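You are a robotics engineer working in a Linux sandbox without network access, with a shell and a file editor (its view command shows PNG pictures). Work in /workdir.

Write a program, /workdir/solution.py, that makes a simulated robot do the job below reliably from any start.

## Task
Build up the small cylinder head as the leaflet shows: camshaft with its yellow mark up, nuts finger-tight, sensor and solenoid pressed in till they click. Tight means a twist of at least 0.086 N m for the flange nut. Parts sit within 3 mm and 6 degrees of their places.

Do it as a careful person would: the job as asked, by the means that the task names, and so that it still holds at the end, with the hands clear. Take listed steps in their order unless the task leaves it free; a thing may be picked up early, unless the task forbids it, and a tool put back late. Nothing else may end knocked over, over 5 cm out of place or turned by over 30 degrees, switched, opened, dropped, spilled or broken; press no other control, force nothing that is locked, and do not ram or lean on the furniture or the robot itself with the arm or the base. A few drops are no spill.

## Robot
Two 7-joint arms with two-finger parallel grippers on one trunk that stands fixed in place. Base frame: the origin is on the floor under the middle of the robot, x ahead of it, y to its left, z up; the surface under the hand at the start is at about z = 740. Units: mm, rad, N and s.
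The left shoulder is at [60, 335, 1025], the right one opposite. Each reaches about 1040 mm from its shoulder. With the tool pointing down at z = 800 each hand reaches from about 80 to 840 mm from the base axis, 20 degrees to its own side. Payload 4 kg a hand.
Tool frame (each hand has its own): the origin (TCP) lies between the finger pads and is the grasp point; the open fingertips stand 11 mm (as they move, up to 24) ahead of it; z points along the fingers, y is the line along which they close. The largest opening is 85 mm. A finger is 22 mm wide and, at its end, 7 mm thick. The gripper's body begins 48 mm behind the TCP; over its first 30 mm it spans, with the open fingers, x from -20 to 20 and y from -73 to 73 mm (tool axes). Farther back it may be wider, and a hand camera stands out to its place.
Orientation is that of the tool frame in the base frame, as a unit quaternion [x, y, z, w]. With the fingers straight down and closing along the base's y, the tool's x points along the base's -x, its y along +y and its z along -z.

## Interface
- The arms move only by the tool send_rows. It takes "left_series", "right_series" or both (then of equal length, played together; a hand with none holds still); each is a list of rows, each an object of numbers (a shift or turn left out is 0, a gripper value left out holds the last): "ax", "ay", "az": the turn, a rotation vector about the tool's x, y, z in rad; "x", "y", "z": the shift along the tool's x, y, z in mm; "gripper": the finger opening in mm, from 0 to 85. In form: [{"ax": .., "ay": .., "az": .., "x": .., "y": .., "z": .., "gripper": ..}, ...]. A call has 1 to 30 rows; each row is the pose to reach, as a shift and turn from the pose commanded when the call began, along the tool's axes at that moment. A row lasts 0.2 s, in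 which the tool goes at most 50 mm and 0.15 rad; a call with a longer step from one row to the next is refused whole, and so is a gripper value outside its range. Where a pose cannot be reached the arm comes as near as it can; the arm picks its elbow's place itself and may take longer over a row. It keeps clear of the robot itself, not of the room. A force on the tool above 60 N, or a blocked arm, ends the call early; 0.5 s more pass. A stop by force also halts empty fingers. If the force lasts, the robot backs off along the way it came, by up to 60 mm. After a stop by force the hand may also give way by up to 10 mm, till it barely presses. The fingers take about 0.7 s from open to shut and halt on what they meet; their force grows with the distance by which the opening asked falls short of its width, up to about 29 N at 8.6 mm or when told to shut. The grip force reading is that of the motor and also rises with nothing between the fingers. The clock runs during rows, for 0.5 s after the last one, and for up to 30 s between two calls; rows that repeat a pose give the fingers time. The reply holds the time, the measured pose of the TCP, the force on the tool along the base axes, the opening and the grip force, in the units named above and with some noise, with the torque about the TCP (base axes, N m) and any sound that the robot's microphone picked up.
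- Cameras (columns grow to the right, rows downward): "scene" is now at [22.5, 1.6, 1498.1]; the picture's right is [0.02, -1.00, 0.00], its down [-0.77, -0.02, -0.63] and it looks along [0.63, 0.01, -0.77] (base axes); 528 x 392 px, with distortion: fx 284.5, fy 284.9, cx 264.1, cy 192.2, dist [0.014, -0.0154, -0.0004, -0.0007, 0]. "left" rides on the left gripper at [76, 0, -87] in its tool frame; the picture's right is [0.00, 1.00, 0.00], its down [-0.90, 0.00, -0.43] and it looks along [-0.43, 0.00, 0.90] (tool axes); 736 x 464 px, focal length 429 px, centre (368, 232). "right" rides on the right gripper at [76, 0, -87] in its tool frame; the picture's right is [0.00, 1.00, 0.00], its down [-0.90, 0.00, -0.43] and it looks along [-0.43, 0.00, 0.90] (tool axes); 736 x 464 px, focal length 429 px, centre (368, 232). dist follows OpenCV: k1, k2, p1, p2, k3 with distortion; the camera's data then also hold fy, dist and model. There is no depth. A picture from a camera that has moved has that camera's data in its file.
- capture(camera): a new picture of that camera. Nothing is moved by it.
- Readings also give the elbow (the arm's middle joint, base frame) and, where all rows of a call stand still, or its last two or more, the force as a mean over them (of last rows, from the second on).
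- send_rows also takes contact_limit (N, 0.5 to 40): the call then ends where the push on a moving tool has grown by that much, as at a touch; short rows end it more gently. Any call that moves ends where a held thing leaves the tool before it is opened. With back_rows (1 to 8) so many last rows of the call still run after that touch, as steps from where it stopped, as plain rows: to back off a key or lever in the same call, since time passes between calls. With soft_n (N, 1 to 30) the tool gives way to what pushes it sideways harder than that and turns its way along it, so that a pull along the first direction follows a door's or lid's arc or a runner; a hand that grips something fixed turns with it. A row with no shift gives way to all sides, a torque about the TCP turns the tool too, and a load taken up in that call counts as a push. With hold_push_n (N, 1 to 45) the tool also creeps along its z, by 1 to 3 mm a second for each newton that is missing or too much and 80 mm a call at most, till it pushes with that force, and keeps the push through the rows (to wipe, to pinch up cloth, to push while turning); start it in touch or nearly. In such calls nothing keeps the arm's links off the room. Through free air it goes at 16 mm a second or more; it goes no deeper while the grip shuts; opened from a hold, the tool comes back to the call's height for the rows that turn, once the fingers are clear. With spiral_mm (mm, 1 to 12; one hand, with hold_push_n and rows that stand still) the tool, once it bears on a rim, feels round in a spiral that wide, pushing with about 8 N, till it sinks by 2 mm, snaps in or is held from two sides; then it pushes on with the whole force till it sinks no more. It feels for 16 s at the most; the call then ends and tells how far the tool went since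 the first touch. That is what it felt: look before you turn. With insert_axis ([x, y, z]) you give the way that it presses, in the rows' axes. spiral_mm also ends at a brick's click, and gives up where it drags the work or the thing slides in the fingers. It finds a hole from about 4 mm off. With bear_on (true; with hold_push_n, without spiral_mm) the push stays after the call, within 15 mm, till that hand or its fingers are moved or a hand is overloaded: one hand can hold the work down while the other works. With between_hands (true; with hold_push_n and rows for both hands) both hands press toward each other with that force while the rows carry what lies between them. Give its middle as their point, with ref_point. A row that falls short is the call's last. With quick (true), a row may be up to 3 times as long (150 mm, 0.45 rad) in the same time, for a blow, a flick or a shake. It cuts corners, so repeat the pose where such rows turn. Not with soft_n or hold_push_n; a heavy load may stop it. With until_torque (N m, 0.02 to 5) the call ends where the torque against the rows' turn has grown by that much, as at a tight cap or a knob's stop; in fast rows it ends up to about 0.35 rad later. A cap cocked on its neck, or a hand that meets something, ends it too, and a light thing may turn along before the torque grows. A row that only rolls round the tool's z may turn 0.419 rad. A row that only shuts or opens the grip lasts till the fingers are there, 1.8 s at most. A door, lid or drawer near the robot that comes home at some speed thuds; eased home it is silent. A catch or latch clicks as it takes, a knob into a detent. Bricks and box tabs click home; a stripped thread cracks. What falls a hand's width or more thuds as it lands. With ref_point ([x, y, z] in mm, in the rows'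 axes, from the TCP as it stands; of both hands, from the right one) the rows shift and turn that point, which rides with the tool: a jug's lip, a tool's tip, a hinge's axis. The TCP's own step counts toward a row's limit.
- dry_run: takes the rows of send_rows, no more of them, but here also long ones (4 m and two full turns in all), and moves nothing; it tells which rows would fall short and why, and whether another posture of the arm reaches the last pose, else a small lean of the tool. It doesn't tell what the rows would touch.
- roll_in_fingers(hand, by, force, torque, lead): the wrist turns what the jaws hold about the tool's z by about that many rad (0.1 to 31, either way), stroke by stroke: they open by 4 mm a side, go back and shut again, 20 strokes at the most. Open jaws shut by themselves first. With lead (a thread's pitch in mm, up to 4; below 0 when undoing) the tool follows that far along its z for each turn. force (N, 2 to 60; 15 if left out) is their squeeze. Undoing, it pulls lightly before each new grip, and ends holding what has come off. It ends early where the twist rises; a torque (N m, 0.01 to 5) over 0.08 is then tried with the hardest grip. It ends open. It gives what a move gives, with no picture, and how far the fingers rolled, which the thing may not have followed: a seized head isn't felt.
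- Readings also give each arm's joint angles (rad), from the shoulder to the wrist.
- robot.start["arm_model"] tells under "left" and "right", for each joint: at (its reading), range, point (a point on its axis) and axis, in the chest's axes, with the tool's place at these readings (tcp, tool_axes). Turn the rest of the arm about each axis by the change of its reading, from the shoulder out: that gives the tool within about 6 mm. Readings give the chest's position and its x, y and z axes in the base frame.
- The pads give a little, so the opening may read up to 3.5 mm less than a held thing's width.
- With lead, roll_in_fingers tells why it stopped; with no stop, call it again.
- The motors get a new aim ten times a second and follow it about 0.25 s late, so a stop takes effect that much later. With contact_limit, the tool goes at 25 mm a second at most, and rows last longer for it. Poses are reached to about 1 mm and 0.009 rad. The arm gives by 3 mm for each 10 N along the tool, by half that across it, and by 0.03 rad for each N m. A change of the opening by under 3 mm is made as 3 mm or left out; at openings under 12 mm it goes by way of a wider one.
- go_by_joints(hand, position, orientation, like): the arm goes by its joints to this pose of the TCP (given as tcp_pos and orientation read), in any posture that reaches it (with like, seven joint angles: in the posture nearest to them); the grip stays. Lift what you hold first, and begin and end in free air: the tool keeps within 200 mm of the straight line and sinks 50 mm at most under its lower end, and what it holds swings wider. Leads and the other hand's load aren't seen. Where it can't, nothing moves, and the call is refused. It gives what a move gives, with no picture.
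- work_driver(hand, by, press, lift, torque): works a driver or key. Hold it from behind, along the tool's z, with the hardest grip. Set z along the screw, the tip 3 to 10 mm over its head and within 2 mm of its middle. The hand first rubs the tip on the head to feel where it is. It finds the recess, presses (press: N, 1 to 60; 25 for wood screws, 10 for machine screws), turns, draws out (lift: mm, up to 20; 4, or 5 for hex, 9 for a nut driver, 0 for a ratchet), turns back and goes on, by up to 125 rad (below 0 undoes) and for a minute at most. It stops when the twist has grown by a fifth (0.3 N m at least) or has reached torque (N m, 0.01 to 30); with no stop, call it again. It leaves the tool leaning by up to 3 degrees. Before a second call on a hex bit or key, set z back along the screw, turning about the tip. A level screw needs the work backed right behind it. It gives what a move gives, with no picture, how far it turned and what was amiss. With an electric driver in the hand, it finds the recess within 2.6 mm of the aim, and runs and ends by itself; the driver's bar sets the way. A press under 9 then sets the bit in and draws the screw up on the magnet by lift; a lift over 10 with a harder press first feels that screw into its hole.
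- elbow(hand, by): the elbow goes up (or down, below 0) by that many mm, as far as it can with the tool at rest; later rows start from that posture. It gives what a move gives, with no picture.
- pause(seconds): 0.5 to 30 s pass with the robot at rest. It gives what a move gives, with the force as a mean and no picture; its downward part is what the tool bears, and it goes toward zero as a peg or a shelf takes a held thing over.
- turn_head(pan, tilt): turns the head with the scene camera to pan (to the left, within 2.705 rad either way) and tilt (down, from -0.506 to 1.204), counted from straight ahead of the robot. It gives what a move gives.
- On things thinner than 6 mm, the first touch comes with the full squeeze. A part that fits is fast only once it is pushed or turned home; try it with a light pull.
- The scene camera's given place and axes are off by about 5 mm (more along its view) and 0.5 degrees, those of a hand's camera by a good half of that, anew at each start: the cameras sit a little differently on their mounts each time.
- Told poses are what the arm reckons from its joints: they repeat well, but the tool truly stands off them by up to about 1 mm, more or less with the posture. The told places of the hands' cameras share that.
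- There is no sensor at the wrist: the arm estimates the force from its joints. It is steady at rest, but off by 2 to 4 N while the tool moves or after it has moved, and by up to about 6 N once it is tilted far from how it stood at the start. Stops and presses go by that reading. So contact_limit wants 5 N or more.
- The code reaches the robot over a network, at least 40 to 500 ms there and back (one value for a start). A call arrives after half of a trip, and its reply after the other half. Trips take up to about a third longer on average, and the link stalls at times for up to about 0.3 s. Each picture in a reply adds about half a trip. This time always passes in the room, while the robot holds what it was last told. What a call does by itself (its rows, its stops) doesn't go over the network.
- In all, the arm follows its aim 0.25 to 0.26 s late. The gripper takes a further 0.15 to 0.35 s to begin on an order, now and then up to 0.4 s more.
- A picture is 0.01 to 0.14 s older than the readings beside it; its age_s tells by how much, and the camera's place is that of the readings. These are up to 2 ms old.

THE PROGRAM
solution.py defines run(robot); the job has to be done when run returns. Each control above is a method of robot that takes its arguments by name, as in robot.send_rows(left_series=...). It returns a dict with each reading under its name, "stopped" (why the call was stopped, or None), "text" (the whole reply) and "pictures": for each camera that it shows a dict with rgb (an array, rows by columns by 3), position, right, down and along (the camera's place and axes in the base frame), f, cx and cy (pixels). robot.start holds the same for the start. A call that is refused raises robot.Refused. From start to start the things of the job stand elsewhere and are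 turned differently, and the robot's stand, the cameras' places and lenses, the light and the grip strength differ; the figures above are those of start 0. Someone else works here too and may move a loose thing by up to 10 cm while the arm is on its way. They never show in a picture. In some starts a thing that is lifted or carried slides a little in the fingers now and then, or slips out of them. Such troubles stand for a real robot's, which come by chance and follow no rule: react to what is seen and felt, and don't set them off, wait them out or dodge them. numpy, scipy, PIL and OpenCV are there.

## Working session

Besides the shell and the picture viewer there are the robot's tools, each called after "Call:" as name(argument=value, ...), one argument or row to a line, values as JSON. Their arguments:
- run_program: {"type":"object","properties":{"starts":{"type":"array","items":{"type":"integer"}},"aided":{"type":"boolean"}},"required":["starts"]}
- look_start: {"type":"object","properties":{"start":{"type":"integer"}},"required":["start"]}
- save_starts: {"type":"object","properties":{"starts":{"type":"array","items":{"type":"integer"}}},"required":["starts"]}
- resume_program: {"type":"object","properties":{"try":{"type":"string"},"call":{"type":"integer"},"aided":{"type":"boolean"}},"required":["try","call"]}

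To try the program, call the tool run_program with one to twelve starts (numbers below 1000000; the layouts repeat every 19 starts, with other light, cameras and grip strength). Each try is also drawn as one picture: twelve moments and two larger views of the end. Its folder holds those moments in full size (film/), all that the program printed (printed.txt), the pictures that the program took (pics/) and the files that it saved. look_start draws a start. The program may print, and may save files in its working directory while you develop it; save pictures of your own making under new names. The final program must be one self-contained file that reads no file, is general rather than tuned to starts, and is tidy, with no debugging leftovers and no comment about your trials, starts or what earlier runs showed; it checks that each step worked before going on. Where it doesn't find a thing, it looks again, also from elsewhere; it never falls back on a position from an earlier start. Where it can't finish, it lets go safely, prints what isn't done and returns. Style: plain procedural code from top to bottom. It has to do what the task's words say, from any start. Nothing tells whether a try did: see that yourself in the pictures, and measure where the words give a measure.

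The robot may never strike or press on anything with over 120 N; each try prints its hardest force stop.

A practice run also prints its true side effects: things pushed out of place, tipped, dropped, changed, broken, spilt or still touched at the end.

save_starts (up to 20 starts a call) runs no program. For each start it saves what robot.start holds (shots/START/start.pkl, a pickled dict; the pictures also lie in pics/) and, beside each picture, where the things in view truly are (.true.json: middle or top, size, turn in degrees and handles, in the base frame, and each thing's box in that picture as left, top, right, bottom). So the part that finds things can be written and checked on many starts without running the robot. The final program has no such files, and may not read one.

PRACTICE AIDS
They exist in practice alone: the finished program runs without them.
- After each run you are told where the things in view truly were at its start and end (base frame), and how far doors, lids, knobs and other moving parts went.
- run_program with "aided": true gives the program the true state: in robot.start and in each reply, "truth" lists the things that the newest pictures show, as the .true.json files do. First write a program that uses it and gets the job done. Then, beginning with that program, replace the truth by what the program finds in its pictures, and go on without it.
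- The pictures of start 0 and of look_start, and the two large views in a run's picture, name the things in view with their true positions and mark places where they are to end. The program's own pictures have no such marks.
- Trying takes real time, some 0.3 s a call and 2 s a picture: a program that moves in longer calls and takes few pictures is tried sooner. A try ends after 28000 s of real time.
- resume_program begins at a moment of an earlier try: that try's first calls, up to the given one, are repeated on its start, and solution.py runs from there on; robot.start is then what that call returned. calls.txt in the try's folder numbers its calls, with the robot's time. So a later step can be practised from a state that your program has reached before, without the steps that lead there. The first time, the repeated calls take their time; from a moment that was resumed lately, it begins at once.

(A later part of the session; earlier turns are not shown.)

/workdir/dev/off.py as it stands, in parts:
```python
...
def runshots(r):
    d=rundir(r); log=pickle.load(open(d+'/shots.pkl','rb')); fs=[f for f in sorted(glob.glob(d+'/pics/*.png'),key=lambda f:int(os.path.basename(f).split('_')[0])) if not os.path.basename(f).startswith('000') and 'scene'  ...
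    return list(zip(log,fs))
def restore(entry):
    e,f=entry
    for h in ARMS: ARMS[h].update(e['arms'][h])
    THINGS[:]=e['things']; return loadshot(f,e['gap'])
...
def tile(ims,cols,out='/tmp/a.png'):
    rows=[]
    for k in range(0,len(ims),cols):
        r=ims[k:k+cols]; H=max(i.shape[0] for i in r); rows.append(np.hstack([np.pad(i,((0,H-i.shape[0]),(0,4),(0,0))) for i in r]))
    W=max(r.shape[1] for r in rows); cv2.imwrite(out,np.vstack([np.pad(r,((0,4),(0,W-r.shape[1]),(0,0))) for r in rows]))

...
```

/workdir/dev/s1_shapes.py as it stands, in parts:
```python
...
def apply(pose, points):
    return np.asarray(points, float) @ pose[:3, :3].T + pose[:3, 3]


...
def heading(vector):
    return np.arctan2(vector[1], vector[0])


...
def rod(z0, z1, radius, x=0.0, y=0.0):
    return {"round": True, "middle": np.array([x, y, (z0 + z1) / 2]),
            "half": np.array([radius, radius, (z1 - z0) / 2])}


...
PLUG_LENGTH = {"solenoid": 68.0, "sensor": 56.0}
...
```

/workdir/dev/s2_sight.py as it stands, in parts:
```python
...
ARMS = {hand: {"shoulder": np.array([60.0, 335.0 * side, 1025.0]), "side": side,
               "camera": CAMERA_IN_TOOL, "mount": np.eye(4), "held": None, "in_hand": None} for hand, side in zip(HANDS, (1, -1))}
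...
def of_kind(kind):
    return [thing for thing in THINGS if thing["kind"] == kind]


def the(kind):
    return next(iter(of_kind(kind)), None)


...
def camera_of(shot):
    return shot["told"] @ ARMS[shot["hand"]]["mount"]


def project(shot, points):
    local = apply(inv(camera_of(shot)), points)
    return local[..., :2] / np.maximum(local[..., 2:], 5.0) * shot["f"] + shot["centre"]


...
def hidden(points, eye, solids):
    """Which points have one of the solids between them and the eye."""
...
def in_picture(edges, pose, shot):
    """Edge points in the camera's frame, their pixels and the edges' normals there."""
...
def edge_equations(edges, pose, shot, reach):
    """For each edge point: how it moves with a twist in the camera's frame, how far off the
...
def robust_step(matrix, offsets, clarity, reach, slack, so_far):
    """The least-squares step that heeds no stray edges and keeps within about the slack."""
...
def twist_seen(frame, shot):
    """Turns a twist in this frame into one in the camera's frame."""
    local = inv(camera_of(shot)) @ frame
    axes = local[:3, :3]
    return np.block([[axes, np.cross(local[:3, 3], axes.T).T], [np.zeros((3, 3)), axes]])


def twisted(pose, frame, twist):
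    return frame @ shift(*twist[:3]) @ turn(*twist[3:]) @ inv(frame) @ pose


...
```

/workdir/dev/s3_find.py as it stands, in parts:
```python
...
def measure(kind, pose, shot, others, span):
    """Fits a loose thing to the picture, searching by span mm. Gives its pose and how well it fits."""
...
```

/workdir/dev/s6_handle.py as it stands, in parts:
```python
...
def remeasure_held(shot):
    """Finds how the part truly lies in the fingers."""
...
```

View /workdir/runs/009_start2/film.png

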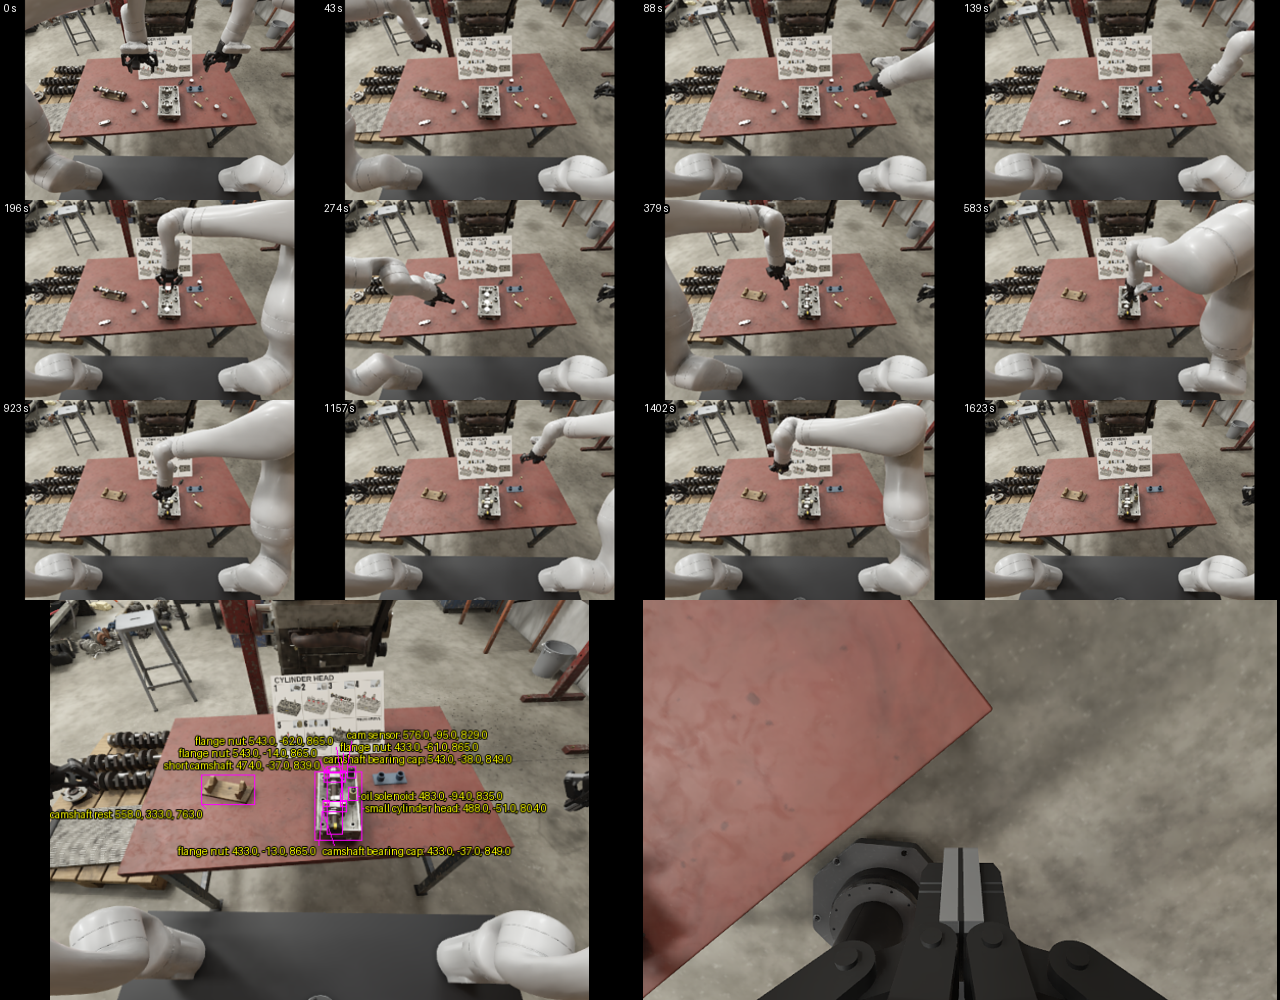

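```bash
cd /workdir; awk '$1>1380' runs/009*/printed.txt | grep -E "^ *[0-9]" | cut -c1-330 | grep -v settled | head -70
```

```text
1385.8    hover [0.24 -1.22 1.16] <[-1.17 1.07 0.62] [-0.12 2.05 -1.52]> 0.3
1392.2    felt <[-0.3 -0.32 -0.67] [0.18 0.06 -0.02]> p=[472 -257.7 768.3] F=[-1.1 -1.1 0.5] T=[0.1 -0.11 0.16] gap=37.3 gf=0.1
1393.6    shut p=[472.4 -257.9 767.4] F=[-2.5 -1.4 0.5] T=[0.18 -0.26 0.06] gap=24.5 gf=43.6
1403.3    held <[-3.04 -0.31 -0.04] [0.29 2.85 -0.81]> in tool [1.36 -0.31 -2.71] 0.47
1408.3    reply right stopped in row 11 (right hand): the force on the tool changed by as much as was asked; the commanded pose now lies on the row's line, as far along as the tool got | stopped in row 11 (right hand): the force on the tool changed by as much as was asked; the commanded pose now lies on the row's line, as far al
1408.3    felt <[1.66 0.23 -2.66] [-0.18 0.48 0.43]> p=[580.8 124.7 768.6] F=[-2.1 -1.9 0.7] T=[0.15 -0.11 -0.01] gap=24.5 gf=43.9
1416.4    things sol[592 126]0.43
1416.4 PLAN solenoid 1.16 right seat
1427.4    hover [-3.51 2.11 -1.51] <[1.43 -3.65 1.94] [0 -1.53 1.61]> 0.5
1433.9    felt <[0.24 -0.02 0.4] [0.25 -0.34 0.21]> p=[573.8 120.6 765.8] F=[-3.1 -3 0.4] T=[0.09 -0.28 -0.05] gap=37.3 gf=0.1
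1435.5    shut p=[573.7 120.6 765.8] F=[-2.8 -2.7 0.7] T=[0.07 -0.27 -0.06] gap=23.9 gf=44.0
1438.7    refused it found no way there; nothing moved
1438.7    refused it found no way there; nothing moved
1446.5    held <[-0.49 -0.21 -1.17] [0.09 3.61 -0.13]> in tool [1.17 -0.22 0.49] 0.41
1446.5    head <[-0.04 -0.87 0.74] [-0.04 -0 0]> 0.62
1451.6    held <[-2.25 0.1 0.17] [-0.04 2.23 0.11]> in tool [1.37 0.09 -1.79] 0.48
1451.6    head <[0 0.21 -0.35] [-0.01 0.03 0.02]> 0.58
1457.1    reply right stopped in row 9 (right hand): the force on the tool changed by as much as was asked; the commanded pose now lies on the row's line, as far along as the tool got | stopped in row 9 (right hand): the force on the tool changed by as much as was asked; the commanded pose now lies on the row's line, as far alon
1457.1    felt <[-15.07 -0.03 -13.97] [0.11 -0.04 -0.05]> p=[478.3 -111.6 869.9] F=[-0.9 -1.1 -0.4] T=[0.11 -0.02 -0.02] gap=23.9 gf=43.7
1457.1    short of seat 18.53
1471.1    reply right stopped in row 16 (right hand): the force on the tool changed by as much as was asked; the commanded pose now lies on the row's line, as far along as the tool got | stopped in row 16 (right hand): the force on the tool changed by as much as was asked; the commanded pose now lies on the row's line, as far al
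1471.1    felt <[0.2 -0.05 -2.21] [0.41 -0.04 -0.16]> p=[483.4 -94.3 893.9] F=[-2.5 -1.7 0.9] T=[0.3 -0.3 0.26] gap=0.0 gf=33.8
1473.6    reply right None | heard: snap p=[483.4 -93.9 892.4] F=[-7.1 -5.3 20.1] T=[0.2 -0.08 0.23] gap=0.0 gf=33.9
1473.6    pressed 20 <[-0.14 -0.25 1.29] [0.41 0.08 0.31]> p=[483.4 -93.9 892.4] F=[-7.1 -5.3 20.1] T=[0.2 -0.08 0.23] gap=0.0 gf=33.9
1476.2    pressed 35 <[-0.14 -0.25 1.39] [0.41 0.22 0.53]> p=[483.4 -93.9 892.3] F=[-10.9 -8.2 34.8] T=[0.15 0.03 0.23] gap=0.0 gf=33.5
1478.8    pressed 45 <[-0.23 -0.3 1.39] [0.26 0.32 0.58]> p=[483.4 -93.8 892.3] F=[-13.3 -10 44.1] T=[0.11 0.09 0.26] gap=0.0 gf=34.3
1488.8    things sen[683 -149]0.55
1488.8 PLAN sensor 4.72 right <[494.22 163.99 753.6] [30 87.14 -180]>
1496.5    hover [0.2 -0.12 0.69] <[-0.67 -0.02 -0.27] [0.02 1.42 0.21]> 0.51
1503.0    felt <[-0.08 -0.35 -0.85] [-0.41 0.16 -0.41]> p=[675.2 -142.9 766.4] F=[-1.3 -1.5 0.3] T=[0.14 -0.07 0.18] gap=37.3 gf=0.0
1504.3    shut p=[675.2 -143 766.4] F=[-1.3 -1.7 0.3] T=[0.14 -0.06 0.17] gap=24.5 gf=43.7
1513.2    held <[-1.75 -0.14 -1.18] [-0 0.65 -0.16]> in tool [1.19 -0.12 -1.74] 0.43
1517.9    reply right stopped in row 10 (right hand): the force on the tool changed by as much as was asked; the commanded pose now lies on the row's line, as far along as the tool got | stopped in row 10 (right hand): the force on the tool changed by as much as was asked; the commanded pose now lies on the row's line, as far al
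1517.9    felt <[0.41 -0.33 -2.79] [-0.14 0.06 -0.23]> p=[460.8 145.1 766.6] F=[-2.9 -0.8 0.1] T=[0.02 -0.29 0.18] gap=24.5 gf=43.7
1527.0    things sen[465 156]0.52
1527.0 PLAN sensor 0.67 right seat
1538.5    hover [-1.39 -1.11 -0.21] <[0.1 0.21 1.77] [0.01 0.41 0.18]> 0.59
1545.7    felt <[-0.13 -0.12 0.61] [0.31 0.08 -0.24]> p=[443.7 142.6 764.5] F=[-3 -3.4 -0.4] T=[0.19 -0.22 0.05] gap=37.6 gf=0.0
1547.1    shut p=[443.6 142.6 764.4] F=[-2.9 -3.4 0] T=[0.17 -0.18 0.08] gap=23.6 gf=43.7
1560.6    held <[0.08 0.09 -0.63] [-0.14 3.39 0.26]> in tool [0.38 0.09 0.51] 0.45
1560.6    head <[-0.11 -0.17 -0.42] [0.11 -0.01 -0.02]> 0.61
1563.0    held <[-0.13 -0.05 -0.02] [0.02 0.45 -0.03]> in tool [0.1 -0.05 -0.08] 0.46
1563.0    head <[0.04 0.02 0.05] [-0.02 -0.01 0.03]> 0.6
1570.5    reply right stopped in row 18 (right hand): the force on the tool changed by as much as was asked; the commanded pose now lies on the row's line, as far along as the tool got | stopped in row 18 (right hand): the force on the tool changed by as much as was asked; the commanded pose now lies on the row's line, as far al
1570.5    felt <[-5.81 0.13 -5.66] [-0.28 0.06 0.06]> p=[571.4 -112 857.3] F=[-2.3 -0.2 1.7] T=[-0.21 -0.15 0.09] gap=23.6 gf=44.0
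1570.5    short of seat 6.09
1588.2    felt <[-0.32 -0.31 -2.7] [0.1 -0.21 0.14]> p=[576.3 -94.5 881.9] F=[-2.5 -3.5 3.1] T=[0.33 -0.27 0.28] gap=0.0 gf=33.4
1590.7    pressed 20 <[-0.34 -1.48 -0.1] [0.1 -0.13 0.45]> p=[577.3 -93.9 881.3] F=[-6.8 -5.7 19.9] T=[0.28 -0.19 0.25] gap=0.0 gf=34.2
1593.3    reply right None | heard: snap p=[577 -94.6 880.1] F=[-11.6 -8.4 35.4] T=[0.24 0 0.21] gap=0.0 gf=33.7
1593.3    pressed 35 <[0.12 -0.87 1.1] [0.1 0.01 0.67]> p=[577 -94.6 880.1] F=[-11.6 -8.4 35.4] T=[0.24 0 0.21] gap=0.0 gf=33.7
1595.9    pressed 45 <[0.12 -0.87 1.1] [0.1 0.01 0.67]> p=[577 -94.6 880.1] F=[-14.5 -10.1 44.7] T=[0.24 0.08 0.24] gap=0.0 gf=33.5
1614.9    things
```

```bash
cd /workdir; cat /tmp/t1.py; cat dev/fit_parts.py; ls runs/009*/pics | tail -50 | grep png | tr '\n' ' '
```

```text
import sys; sys.path.insert(0,'/workdir/dev')
from off import *
S=runshots(9); ims=[]
held=[k for k,(e,f) in enumerate(S) if e['arms'][e['hand']]['held']]
print([(k,S[k][0]['arms'][S[k][0]['hand']]['held']['kind']) for k in held][-14:])
for k in map(int,sys.argv[1:]):
    s=restore(S[k]); a=ARMS[s['hand']]; kind=a['held']['kind']
    p0=s['tool']@a['in_hand']; remeasure_held(s)
    ims.append(label(overlay(s,[(kind,s['tool']@a['in_hand'],None)],3,box=(278,200,458,464)),k))
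    ims.append(cv2.resize(s["rgb"][200:464,278:458,::-1],None,fx=3,fy=3,interpolation=cv2.INTER_CUBIC))
tile(ims[0::2]+ims[1::2],len(ims)//2)
from tools import *
import pickle
P='../runs/004_start0/pics/'
mL=pickle.load(open('head_fit2.pkl','rb'))[1]
def lying(p,L,eye):
    R=Rot.from_euler('ZY',[p['yaw'],p['tilt']],degrees=True).as_matrix(); t=np.array([p['x'],p['y'],p['z']])-R[:,2]*L/2
    return R,t,R.T@(eye-t)
def plug(p,eye,vis):
    R,t,e=lying(p,p['L'],eye)
    segs=[(p['ch'],p['o0'],p['rs']),(p['o0'],p['o1'],p['ro']),(p['o1'],p['f0'],p['rs']),(p['f0'],p['f1'],p['rf']),(p['f1'],p['b1'],p['rb']),(p['b1'],p['L'],p['rc'])]
    A,B=cat([rev_edges(segs,e),circ(0,0,0,p['rt'],32)])
    v=~np.any([hid_cyl(A,e,*s) for s in segs+[(0,p['ch'],p['rt'])]],0) if vis else None
    return A@R.T+t,B@R.T,v
cams=[load(P+'020_left'),load(P+'005_left'),load(P+'016_left'),load(P+'022_left')]
c=cams[0]; a,b=onz(c,(603,218),752),onz(c,(518,267),752); d=b-a; print(a,b)
p=dict(x=572,y=-103,z=752,yaw=np.degrees(np.arctan2(d[1],d[0])),tilt=92,L=68,ch=2,o0=14,o1=16,f0=22,f1=25,b1=58,rs=8.2,ro=8.5,rf=12.5,rb=11,rc=7,rt=6.5)
p,im=bundle2(cams,plug,p,[k for k in p],[mL]*4,reaches=(4,3,2,2))
out=[draw(*im[0],4)]
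c=load(P+'072_right'); 
q,im=bundle2([c],plug,p,['x','y','z','yaw'],[None],reaches=(14,10,6,4),perview=0.01)
q,im=bundle2([c],plug,q,[k for k in p if k not in('L','tilt')],[None],reaches=(4,3,2,2),perview=0.01); out.append(draw(*im[0],3))
c=load(P+'098_right'); a,b=onz(c,(326,287),752),onz(c,(400,173),752); d=b-a; mid=(a+b)/2
q=dict(q,x=mid[0],y=mid[1],z=752,L=56,b1=46,yaw=np.degrees(np.arctan2(d[1],d[0])),tilt=93)
q,im=bundle2([c],plug,q,['x','y','z','yaw'],[None],reaches=(8,6,4),perview=0.01)
q,im=bundle2([c],plug,q,[k for k in p if k not in('L','tilt')],[None],reaches=(4,3,2,2),perview=0.01); out.append(draw(*im[0],3))
# cap
def cap(p,eye,vis):
    l=[circ(0,k*p['s'],p['h'],p[r],32) for k in(-1,1) for r in('ri','ro')]+[line([k*p['w'],-16,p['h']],[k*p['w'],16,p['h']],20) for k in(-1,1)]
    A,B=place(cat(l),p['x'],p['y'],740,p['yaw']); return A,B,np.ones(len(A),bool)
cams=[load(P+f'{k:03d}_left') for k in(56,61,66)]
p=dict(x=598,y=325,yaw=151,s=24,h=20,ri=4.4,ro=8.7,w=8)
p,im=bundle2(cams,cap,p,list(p),[mL]*3); out+=[draw(*i,3) for i in im[::2]]
tile(out,3,'/tmp/a.png')
# camshaft
def shaft(p,eye,vis):
    R=Rot.from_euler('ZY',[p['yaw'],90],degrees=True).as_matrix(); t=np.array([p['x'],p['y'],p['z']]); e=R.T@(eye-t)
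    segs=[(p['e0'],p['e1'],p['rf']),(p['e1'],p['l0']-p['lw'],p['r']),(p['c0'],p['c1'],p['rc']),(p['c1'],p['c2'],p['rj']),(p['c2'],p['c3'],p['rc']),(p['l1']+p['lw'],p['l2']-p['lw'],p['r']),(p['j0'],p['j1'],p['rj']),(p['l3']+p['lw'],p['e2'],p['r'])]+[(p[k]-p['lw'],p[k]+p['lw'],p['rl']) for k in('l0','l1','l2','l3')]
    A,B=rev_edges(segs,e)
    v=~np.any([hid_cyl(A,e,*s) for s in segs+[(-120,95,11)]],0) if vis else None
    return A@R.T+t,B@R.T,v
cams=[load(P+f'{k:03d}_left') for k in(36,41,46,51)]
p=dict(x=728,y=257,z=785,yaw=-99,e0=-130,e1=-118,e2=100,rf=21,r=11.5,rc=15,rj=12,rl=16,lw=6,l0=-81,l1=-29,l2=29,l3=81,c0=-68,c1=-65,c2=-45,c3=-42,j0=46,j1=64)
p,im=bundle2(cams,shaft,p,['x','y','z','yaw'],[mL]*4,reaches=(6,4))
p,im=bundle2(cams,shaft,p,[k for k in p if k!='l0'],[mL]*4,reaches=(5,4,3,2))
tile([draw(*im[1],3),draw(*im[3],3)],1,'/tmp/b.png')
461_right.png 464_right.png 466_right.png 469_right.png 473_right.png 477_right.png 489_right.png 497_right.png 501_right.png 515_right.png 520_right.png 525_right.png 531_right.png 539_right.png 543_right.png 547_right.png 558_right.png 566_right.png 570_right.png 582_right.png 585_right.png 590_right.png 596_right.png 606_right.png 611_left.png 
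```

```bash
cd /workdir; cat > /tmp/t4.py <<'E'
import sys; sys.path.insert(0,'/workdir/dev')
from off import *
S=runshots(9); ims=[]
for k,(e,f) in enumerate(S):
    if k>85: print(k,os.path.basename(f),e['time'],(e['arms'][e['hand']]['held'] or {}).get('kind'))
E
python3 /tmp/t4.py
```

```text
86 453_right.png 1187.2 nut
87 458_right.png 1192.6 nut
88 461_right.png 1256.5 nut
89 464_right.png 1327.7 nut
90 466_right.png 1364.5 nut
91 469_right.png 1368.3 None
92 473_right.png 1376.7 None
93 477_right.png 1385.8 None
94 489_right.png 1403.3 solenoid
95 497_right.png 1416.4 None
96 501_right.png 1427.4 None
97 515_right.png 1446.5 solenoid
98 520_right.png 1451.6 solenoid
99 525_right.png 1457.1 solenoid
100 531_right.png 1465.7 None
101 539_right.png 1480.6 None
102 543_right.png 1488.8 None
103 547_right.png 1496.5 None
104 558_right.png 1513.2 sensor
105 566_right.png 1527.0 None
106 570_right.png 1538.5 None
107 582_right.png 1560.6 sensor
108 585_right.png 1563.0 sensor
109 590_right.png 1570.5 sensor
110 596_right.png 1580.1 None
111 606_right.png 1598.4 None
112 611_left.png 1614.9 None
```

```bash
cd /workdir; cat > /tmp/t4.py <<'E'
import sys; sys.path.insert(0,'/workdir/dev')
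from off import *
S=runshots(9); ims=[]
for k in (96,97,107,106):
    s=restore(S[k]); ims.append(cv2.resize(s["rgb"][130:464,268:468,::-1],None,fx=2.4,fy=2.4,interpolation=cv2.INTER_CUBIC))
tile(ims,4)
E
python3 /tmp/t4.py
```

```text
(no output)
```

View /tmp/a.png

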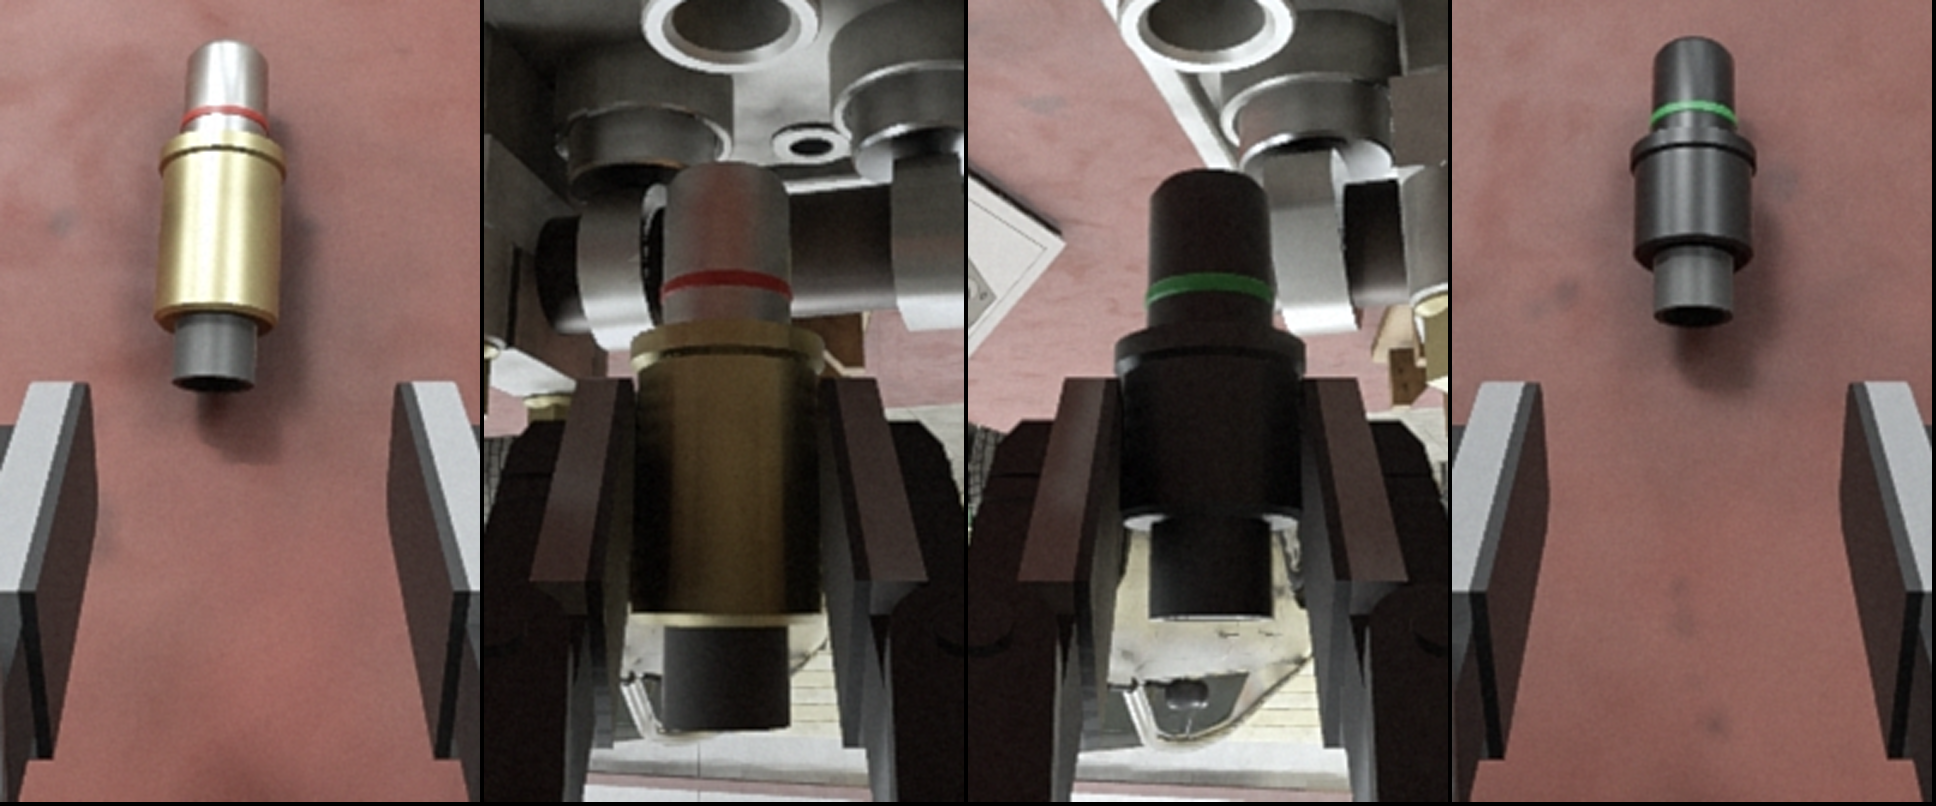

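```bash
cd /workdir; cat > dev/bundle.py <<'E'
import sys; sys.path.insert(0,'/workdir/dev')
from off import *
def turned_edges(rings,sides,eye):
    a=np.linspace(0,2*pi,72,endpoint=False)+0.03; E=[];tag=[]
    for k,(z,r) in enumerate(rings): E.append(np.stack([r*np.cos(a),r*np.sin(a),z+0*a,-np.sin(a),np.cos(a),0*a],1)); tag+=[k]*72
    for k,(z0,z1,r,n) in enumerate(sides):
        for s in(-1,1):
            b=heading(eye)+s*np.arccos(min(1,r/norm(eye[:2]))); z=z0+(z1-z0)*(np.arange(n)+.5)/n
            E.append(np.stack([r*np.cos(b)+0*z,r*np.sin(b)+0*z,z,0*z,0*z,1+0*z],1)); tag+=[100+k]*n
    return np.vstack(E),np.array(tag)
def bundle(views,model,p,free,reaches=(4,3,2,2,2),pslack=1.0):
    # views: dict(shot,pose,slack,axes,extra)
    p=dict(p); n=len(free); slack=np.r_[[pslack]*n,np.concatenate([np.maximum(v['slack'],1e-5) for v in views])]; so=np.zeros(len(slack))
    for reach in reaches:
        eq=[]
        for i,v in enumerate(views):
            s=v['shot']; ARMS[s['hand']]['mount']=v['mount']; pose=v['pose']; eye=apply(inv(pose),camera_of(s)[:3,3])
            rings,sides,solids=model(p,v); E,tag=turned_edges(rings,sides,eye)
            px=project(s,apply(pose,E[:,:3])); vis=~hidden(E[:,:3],eye,solids)&(px>4).all(1)&(px<[731,459]).all(1)
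            E=E[vis]; M,o,c=edge_equations(E,pose,s,reach); _,px,nn=in_picture(E,pose,s)
            R=np.zeros((len(E),len(slack)))
            for j,k in enumerate(free):
                r2,s2,_=model({**p,k:p[k]+0.05},v); E2=turned_edges(r2,s2,eye)[0][vis]
                R[:,j]=((project(s,apply(pose,E2[:,:3]))-px)*nn).sum(1)/0.05
            fr=v['axes'].copy(); fr[:3,3]=apply(pose,[0,0,v['zc']]); v['fr']=fr
            R[:,n+6*i:n+6*i+6]=M@twist_seen(fr,s); eq.append((R,o,c)); v['px']=px; v['res']=(tag[vis],o,c)
        R,o,c=(np.concatenate(x) for x in zip(*eq)); st=robust_step(R,o,c,reach,slack,so); so+=st
        for j,k in enumerate(free): p[k]+=st[j]
        for i,v in enumerate(views): v['pose']=twisted(v['pose'],v['fr'],st[n+6*i:n+6*i+6]); v['moved']=so[n+6*i:n+6*i+6]
    print({k:round(float(x),2) for k,x in p.items()})
    for v in views: print(v['k'],np.round(v['moved'][:3],2),np.round(np.degrees(v['moved'][3:]),1),'score',round(float(np.mean(v['res'][2]*np.exp(-.5*(v['res'][1]/.7)**2))),2))
    return p
def drawv(v,s=3,pad=12):
    a=v['px']; x0,y0,x1,y1=np.clip(np.r_[a.min(0)-pad,a.max(0)+pad],0,[736,464,736,464]).astype(int)
    im=cv2.resize(v['shot']['rgb'][y0:y1,x0:x1,::-1],None,fx=s,fy=s,interpolation=cv2.INTER_CUBIC)
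    for u in (a-[x0,y0]+.5)*s-.5: cv2.circle(im,(int(round(u[0])),int(round(u[1]))),1,(255,255,0),-1)
    return im
E
cat > /tmp/t5.py <<'E'
import sys; sys.path.insert(0,'/workdir/dev')
from bundle import *
S=runshots(9); V=[]
for k in (94,97,98,104,107,108):
    s=restore(S[k]); a=ARMS[s['hand']]; remeasure_held(s)
    V.append(dict(k=k,shot=s,pose=s['tool']@a['in_hand'],slack=(3,.5,3,.01,.1,.02),axes=s['tool'],zc=35,L=PLUG_LENGTH[a['held']['kind']],mount=a['mount']))
for k,kind in((93,'solenoid'),(96,'solenoid'),(103,'sensor'),(106,'sensor')):
    s=restore(S[k]); t=the(kind); pose=measure(kind,t['pose'],s,[],4)[0]
    V.append(dict(k=k,shot=s,pose=pose,slack=(3,3,1,.05,.05,.1),axes=np.eye(4),zc=35,L=PLUG_LENGTH[kind],mount=ARMS[s['hand']]['mount']))
def model(p,v):
    L=v['L']; b1=L-p['c']
    rings=[(0,p['rt']),(p['ch'],p['rs']),(p['o0'],p['ro']),(p['o1'],p['ro']),(p['f0'],p['rf']),(p['f1'],p['rf']),(p['f2'],p['rb']),(b1-p['bc'],p['rb']),(b1,p['rb2']),(b1,p['rc']),(L,p['rc'])]
    sides=[(p['ch'],p['o0'],p['rs'],12),(p['o1'],p['f0'],p['rs'],4),(p['f0'],p['f1'],p['rf'],3),(p['f2'],b1-p['bc'],p['rb'],20),(b1,L,p['rc'],10)]
    solids=[rod(z0,z1,r) for z0,z1,r,_ in sides]+[rod(0,22,p['rt']),rod(p['o0'],p['o1'],p['ro']),rod(22,b1,p['rb2'])]
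    return rings,sides,solids
p=dict(rt=6.5,ch=1.5,rs=8,o0=15,o1=17,ro=8.3,f0=22,f1=25,f2=25.5,rf=12.5,rb=11.5,bc=1,rb2=10.5,c=12,rc=7.5)
p=bundle(V,model,p,list(p),reaches=(3,3,2,2,2,1.5))
tile([drawv(v,3) for v in (V[0],V[1],V[3],V[4])]+[drawv(v,4) for v in V[7::2]],6)
E
python3 /tmp/t5.py
```

```text
   0.0    held <[-3.04 -0.31 -0.04] [0.29 2.85 -0.81]> in tool [1.36 -0.31 -2.71] 0.47
   0.0    held <[-0.49 -0.21 -1.17] [0.09 3.61 -0.13]> in tool [1.17 -0.22 0.49] 0.41
   0.0    held <[-2.25 0.1 0.17] [-0.04 2.23 0.11]> in tool [1.37 0.09 -1.79] 0.48
   0.0    held <[-1.75 -0.14 -1.18] [-0 0.65 -0.16]> in tool [1.19 -0.12 -1.74] 0.43
   0.0    held <[0.08 0.09 -0.63] [-0.14 3.39 0.26]> in tool [0.38 0.09 0.51] 0.45
   0.0    held <[-0.13 -0.05 -0.02] [0.02 0.45 -0.03]> in tool [0.1 -0.05 -0.08] 0.46
{'rt': 6.87, 'ch': 1.16, 'rs': 8.26, 'o0': 15.41, 'o1': 17.51, 'ro': 8.44, 'f0': 22.94, 'f1': 25.99, 'f2': 25.5, 'rf': 12.42, 'rb': 11.36, 'bc': 0.03, 'rb2': 11.33, 'c': 11.98, 'rc': 7.36}
94 [-0.6  -0.04  1.12] [ 0.  -3.9 -0.2] score 0.6
97 [ 0.72  0.06 -0.71] [-0.1 -2.8  0.3] score 0.68
98 [ 0.33  0.08 -0.05] [-0.1 -5.   0.3] score 0.72
104 [-0.97  0.02  1.22] [ 0.  -2.3 -0. ] score 0.59
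107 [0.24 0.02 0.17] [-0.  -3.7  0. ] score 0.52
108 [0.19 0.03 0.25] [ 0. -4. -0.] score 0.53
93 [ 0.71 -0.05  0.34] [-0.3  0.3  0.9] score 0.36
96 [ 0.38  0.22 -0.49] [ 0.1 -0.1 -0.1] score 0.66
103 [ 0.01 -0.09 -0.31] [ 1.2  1.6 -0.2] score 0.6
106 [ 0.48  0.29 -0.72] [-0.4  0.7  0. ] score 0.75
```

View /tmp/a.png

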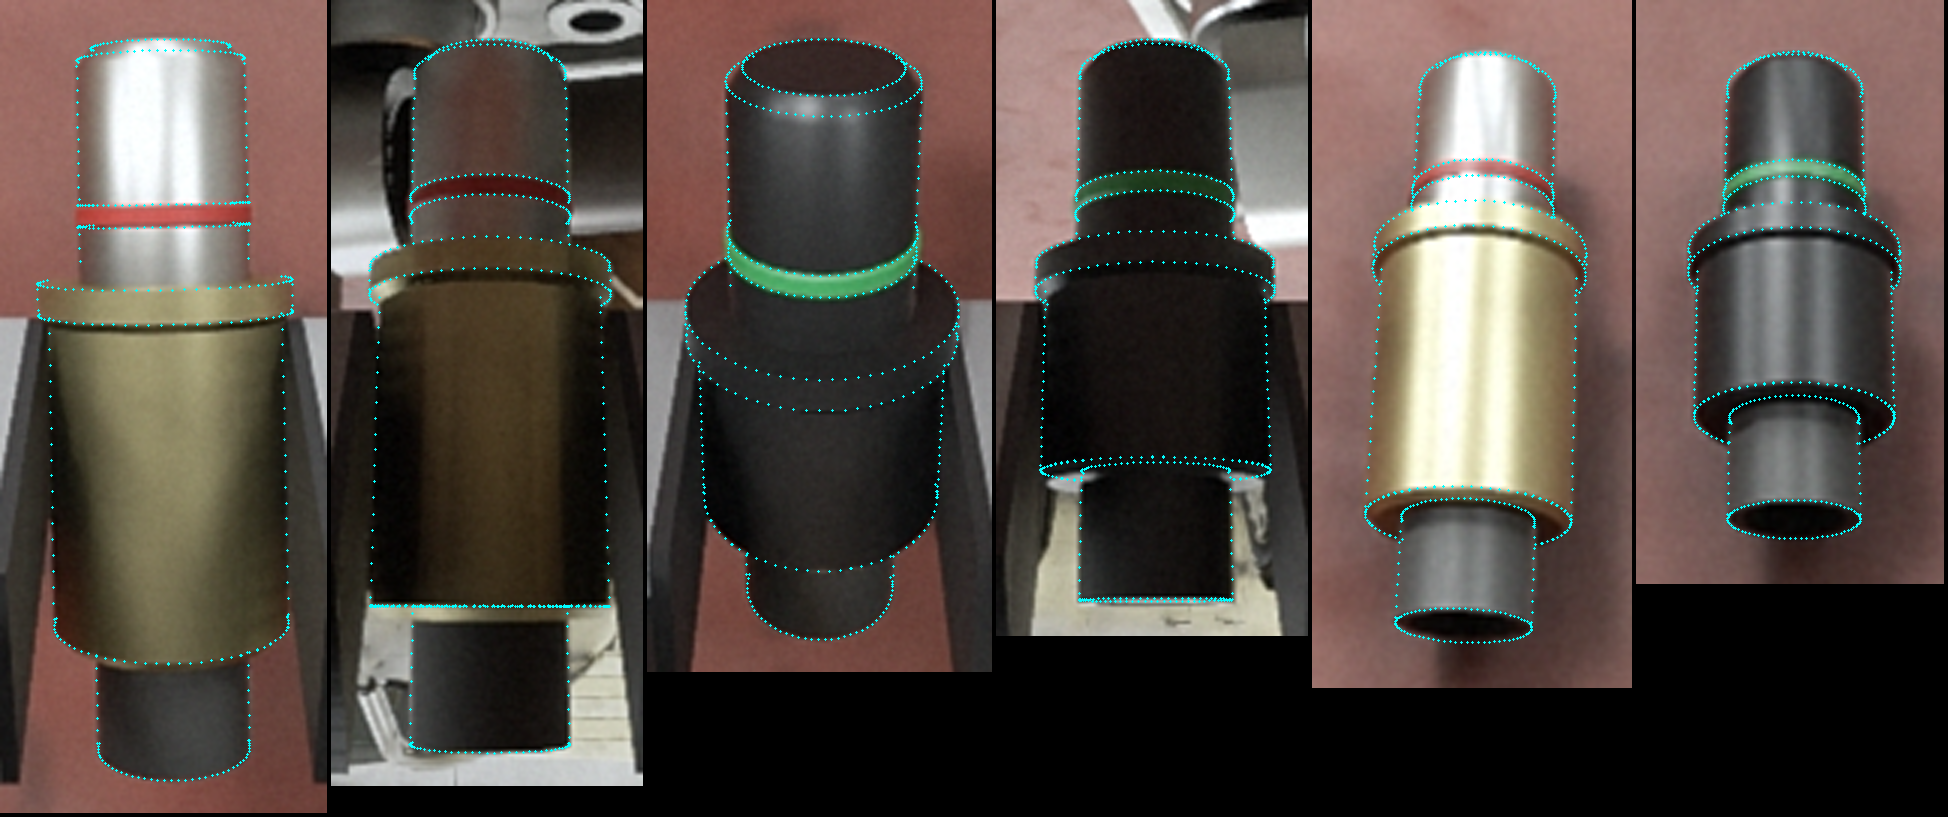

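```bash
cd /workdir; sed -i 's/^p=dict(rt=6.5.*/p=dict(rt=6.9,ch=1.2,rs=8.25,o0=15.4,o1=17.5,ro=8.44,f0=23,f1=26,f2=26,rf=12.45,rb=11.4,bc=1,rb2=10.4,c=11,rc=7.4)/; s/^p=bundle(V,model,p,list(p),reaches=(3,3,2,2,2,1.5))/p=bundle(V,model,p,[],reaches=(4,3,3,2)); p=bundle(V,model,p,[k for k in p if k!="f2"],reaches=(2,2,2,1.5))/' /tmp/t5.py; python3 /tmp/t5.py | grep -v held; cp /tmp/a.png /tmp/b.png
cat > /tmp/t6.py <<'E'
import sys; sys.path.insert(0,'/workdir/dev')
from bundle import *
S=runshots(9); V=[]
for k in (15,21,28,34):
    s=restore(S[k]); a=ARMS[s['hand']]
    V.append(dict(k=k,shot=s,pose=s['tool']@a['in_hand'],slack=(1,.5,.5,.01,.02,.0),axes=s['tool'],zc=12,mount=a['mount']))
for k in (14,20,27,33):
    s=restore(S[k]); t=min(of_kind('tappet'),key=lambda t:norm(t['pose'][:3,3]-s['tool'][:3,3])); pose=measure('tappet',t['pose'],s,[],4)[0]
    V.append(dict(k=k,shot=s,pose=pose,slack=(3,3,.3,.003,.003,0),axes=np.eye(4),zc=12,mount=ARMS[s['hand']]['mount']))
def model(p,v):
    rings=[(24,p['rt']),(p['zt'],15),(p['zb'],15)]
    sides=[(p['zb'],p['zt'],15,12)]
    return rings,sides,[rod(p['zb'],p['zt'],15),rod(0,24,p['rt'])]
p=dict(rt=14.2,zt=23.2,zb=0.8)
p=bundle(V,model,p,list(p),reaches=(4,3,2,2,1.5))
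tile([drawv(v,3) for v in V[:4]]+[drawv(v,4) for v in V[4:]],4)
E
python3 /tmp/t6.py
```

```text
{'rt': 6.9, 'ch': 1.2, 'rs': 8.25, 'o0': 15.4, 'o1': 17.5, 'ro': 8.44, 'f0': 23.0, 'f1': 26.0, 'f2': 26.0, 'rf': 12.45, 'rb': 11.4, 'bc': 1.0, 'rb2': 10.4, 'c': 11.0, 'rc': 7.4}
94 [-0.64 -0.03  1.17] [ 0.  -3.8 -0.1] score 0.58
97 [ 1.04  0.04 -1.32] [-0.1 -3.5  0.2] score 0.54
98 [ 0.4   0.07 -0.14] [-0.  -4.7  0.2] score 0.6
104 [-1.01  0.01  1.29] [ 0.  -2.3 -0. ] score 0.58
107 [ 0.53  0.   -0.38] [-0.  -4.6  0. ] score 0.53
108 [ 0.47  0.01 -0.27] [-0.  -4.9  0. ] score 0.53
93 [0.47 0.5  0.15] [ 0.1 -0.2  0.4] score 0.35
96 [ 0.53  0.3  -0.78] [ 0.2 -0.4 -0.2] score 0.66
103 [-0.02 -0.08 -0.45] [ 1.2  1.6 -0.2] score 0.6
106 [ 0.56  0.32 -0.77] [-0.4  0.7  0. ] score 0.72
{'rt': 6.94, 'ch': 1.09, 'rs': 8.27, 'o0': 15.49, 'o1': 17.59, 'ro': 8.44, 'f0': 23.05, 'f1': 26.11, 'f2': 26.0, 'rf': 12.42, 'rb': 11.34, 'bc': 1.18, 'rb2': 10.43, 'c': 10.78, 'rc': 7.35}
94 [-0.01  0.    0.06] [ 0.  -0.4 -0. ] score 0.56
97 [-0.09  0.01  0.29] [-0.  0.  0.] score 0.62
98 [ 0.14  0.   -0.16] [-0.  -0.9  0. ] score 0.66
104 [-0.05 -0.    0.05] [-0.  -0.3  0. ] score 0.57
107 [ 0.18 -0.   -0.18] [-0.  -0.6  0. ] score 0.57
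108 [ 0.21 -0.   -0.25] [-0.  -0.6  0. ] score 0.56
93 [-0.    0.05  0.05] [-0.1  0.1 -0. ] score 0.35
96 [ 0.17  0.12 -0.23] [-0.1  0.2  0. ] score 0.64
103 [-0.05  0.06 -0.25] [ 0.2  0.3 -0. ] score 0.6
106 [ 0.12  0.08 -0.16] [-0.1  0.2 -0. ] score 0.7
{'rt': 14.2, 'zt': 22.9, 'zb': 0.9}
15 [-0.93 -0.03 -0.09] [ 0.   0.1 -0. ] score 0.65
21 [-0.79 -0.09 -0.  ] [ 0.1  0.3 -0. ] score 0.54
28 [-0.51 -0.01  0.19] [ 0.   0.3 -0. ] score 0.54
34 [-0.66 -0.03 -0.09] [0.  0.3 0. ] score 0.38
14 [-0.6   0.57  0.  ] [-0.  0.  0.] score 0.45
20 [-0.6   0.48 -0.01] [-0. -0.  0.] score 0.54
27 [-0.63 -0.42 -0.01] [ 0. -0. -0.] score 0.54
33 [-0.34  0.69 -0.02] [-0.  0.  0.] score 0.45
```

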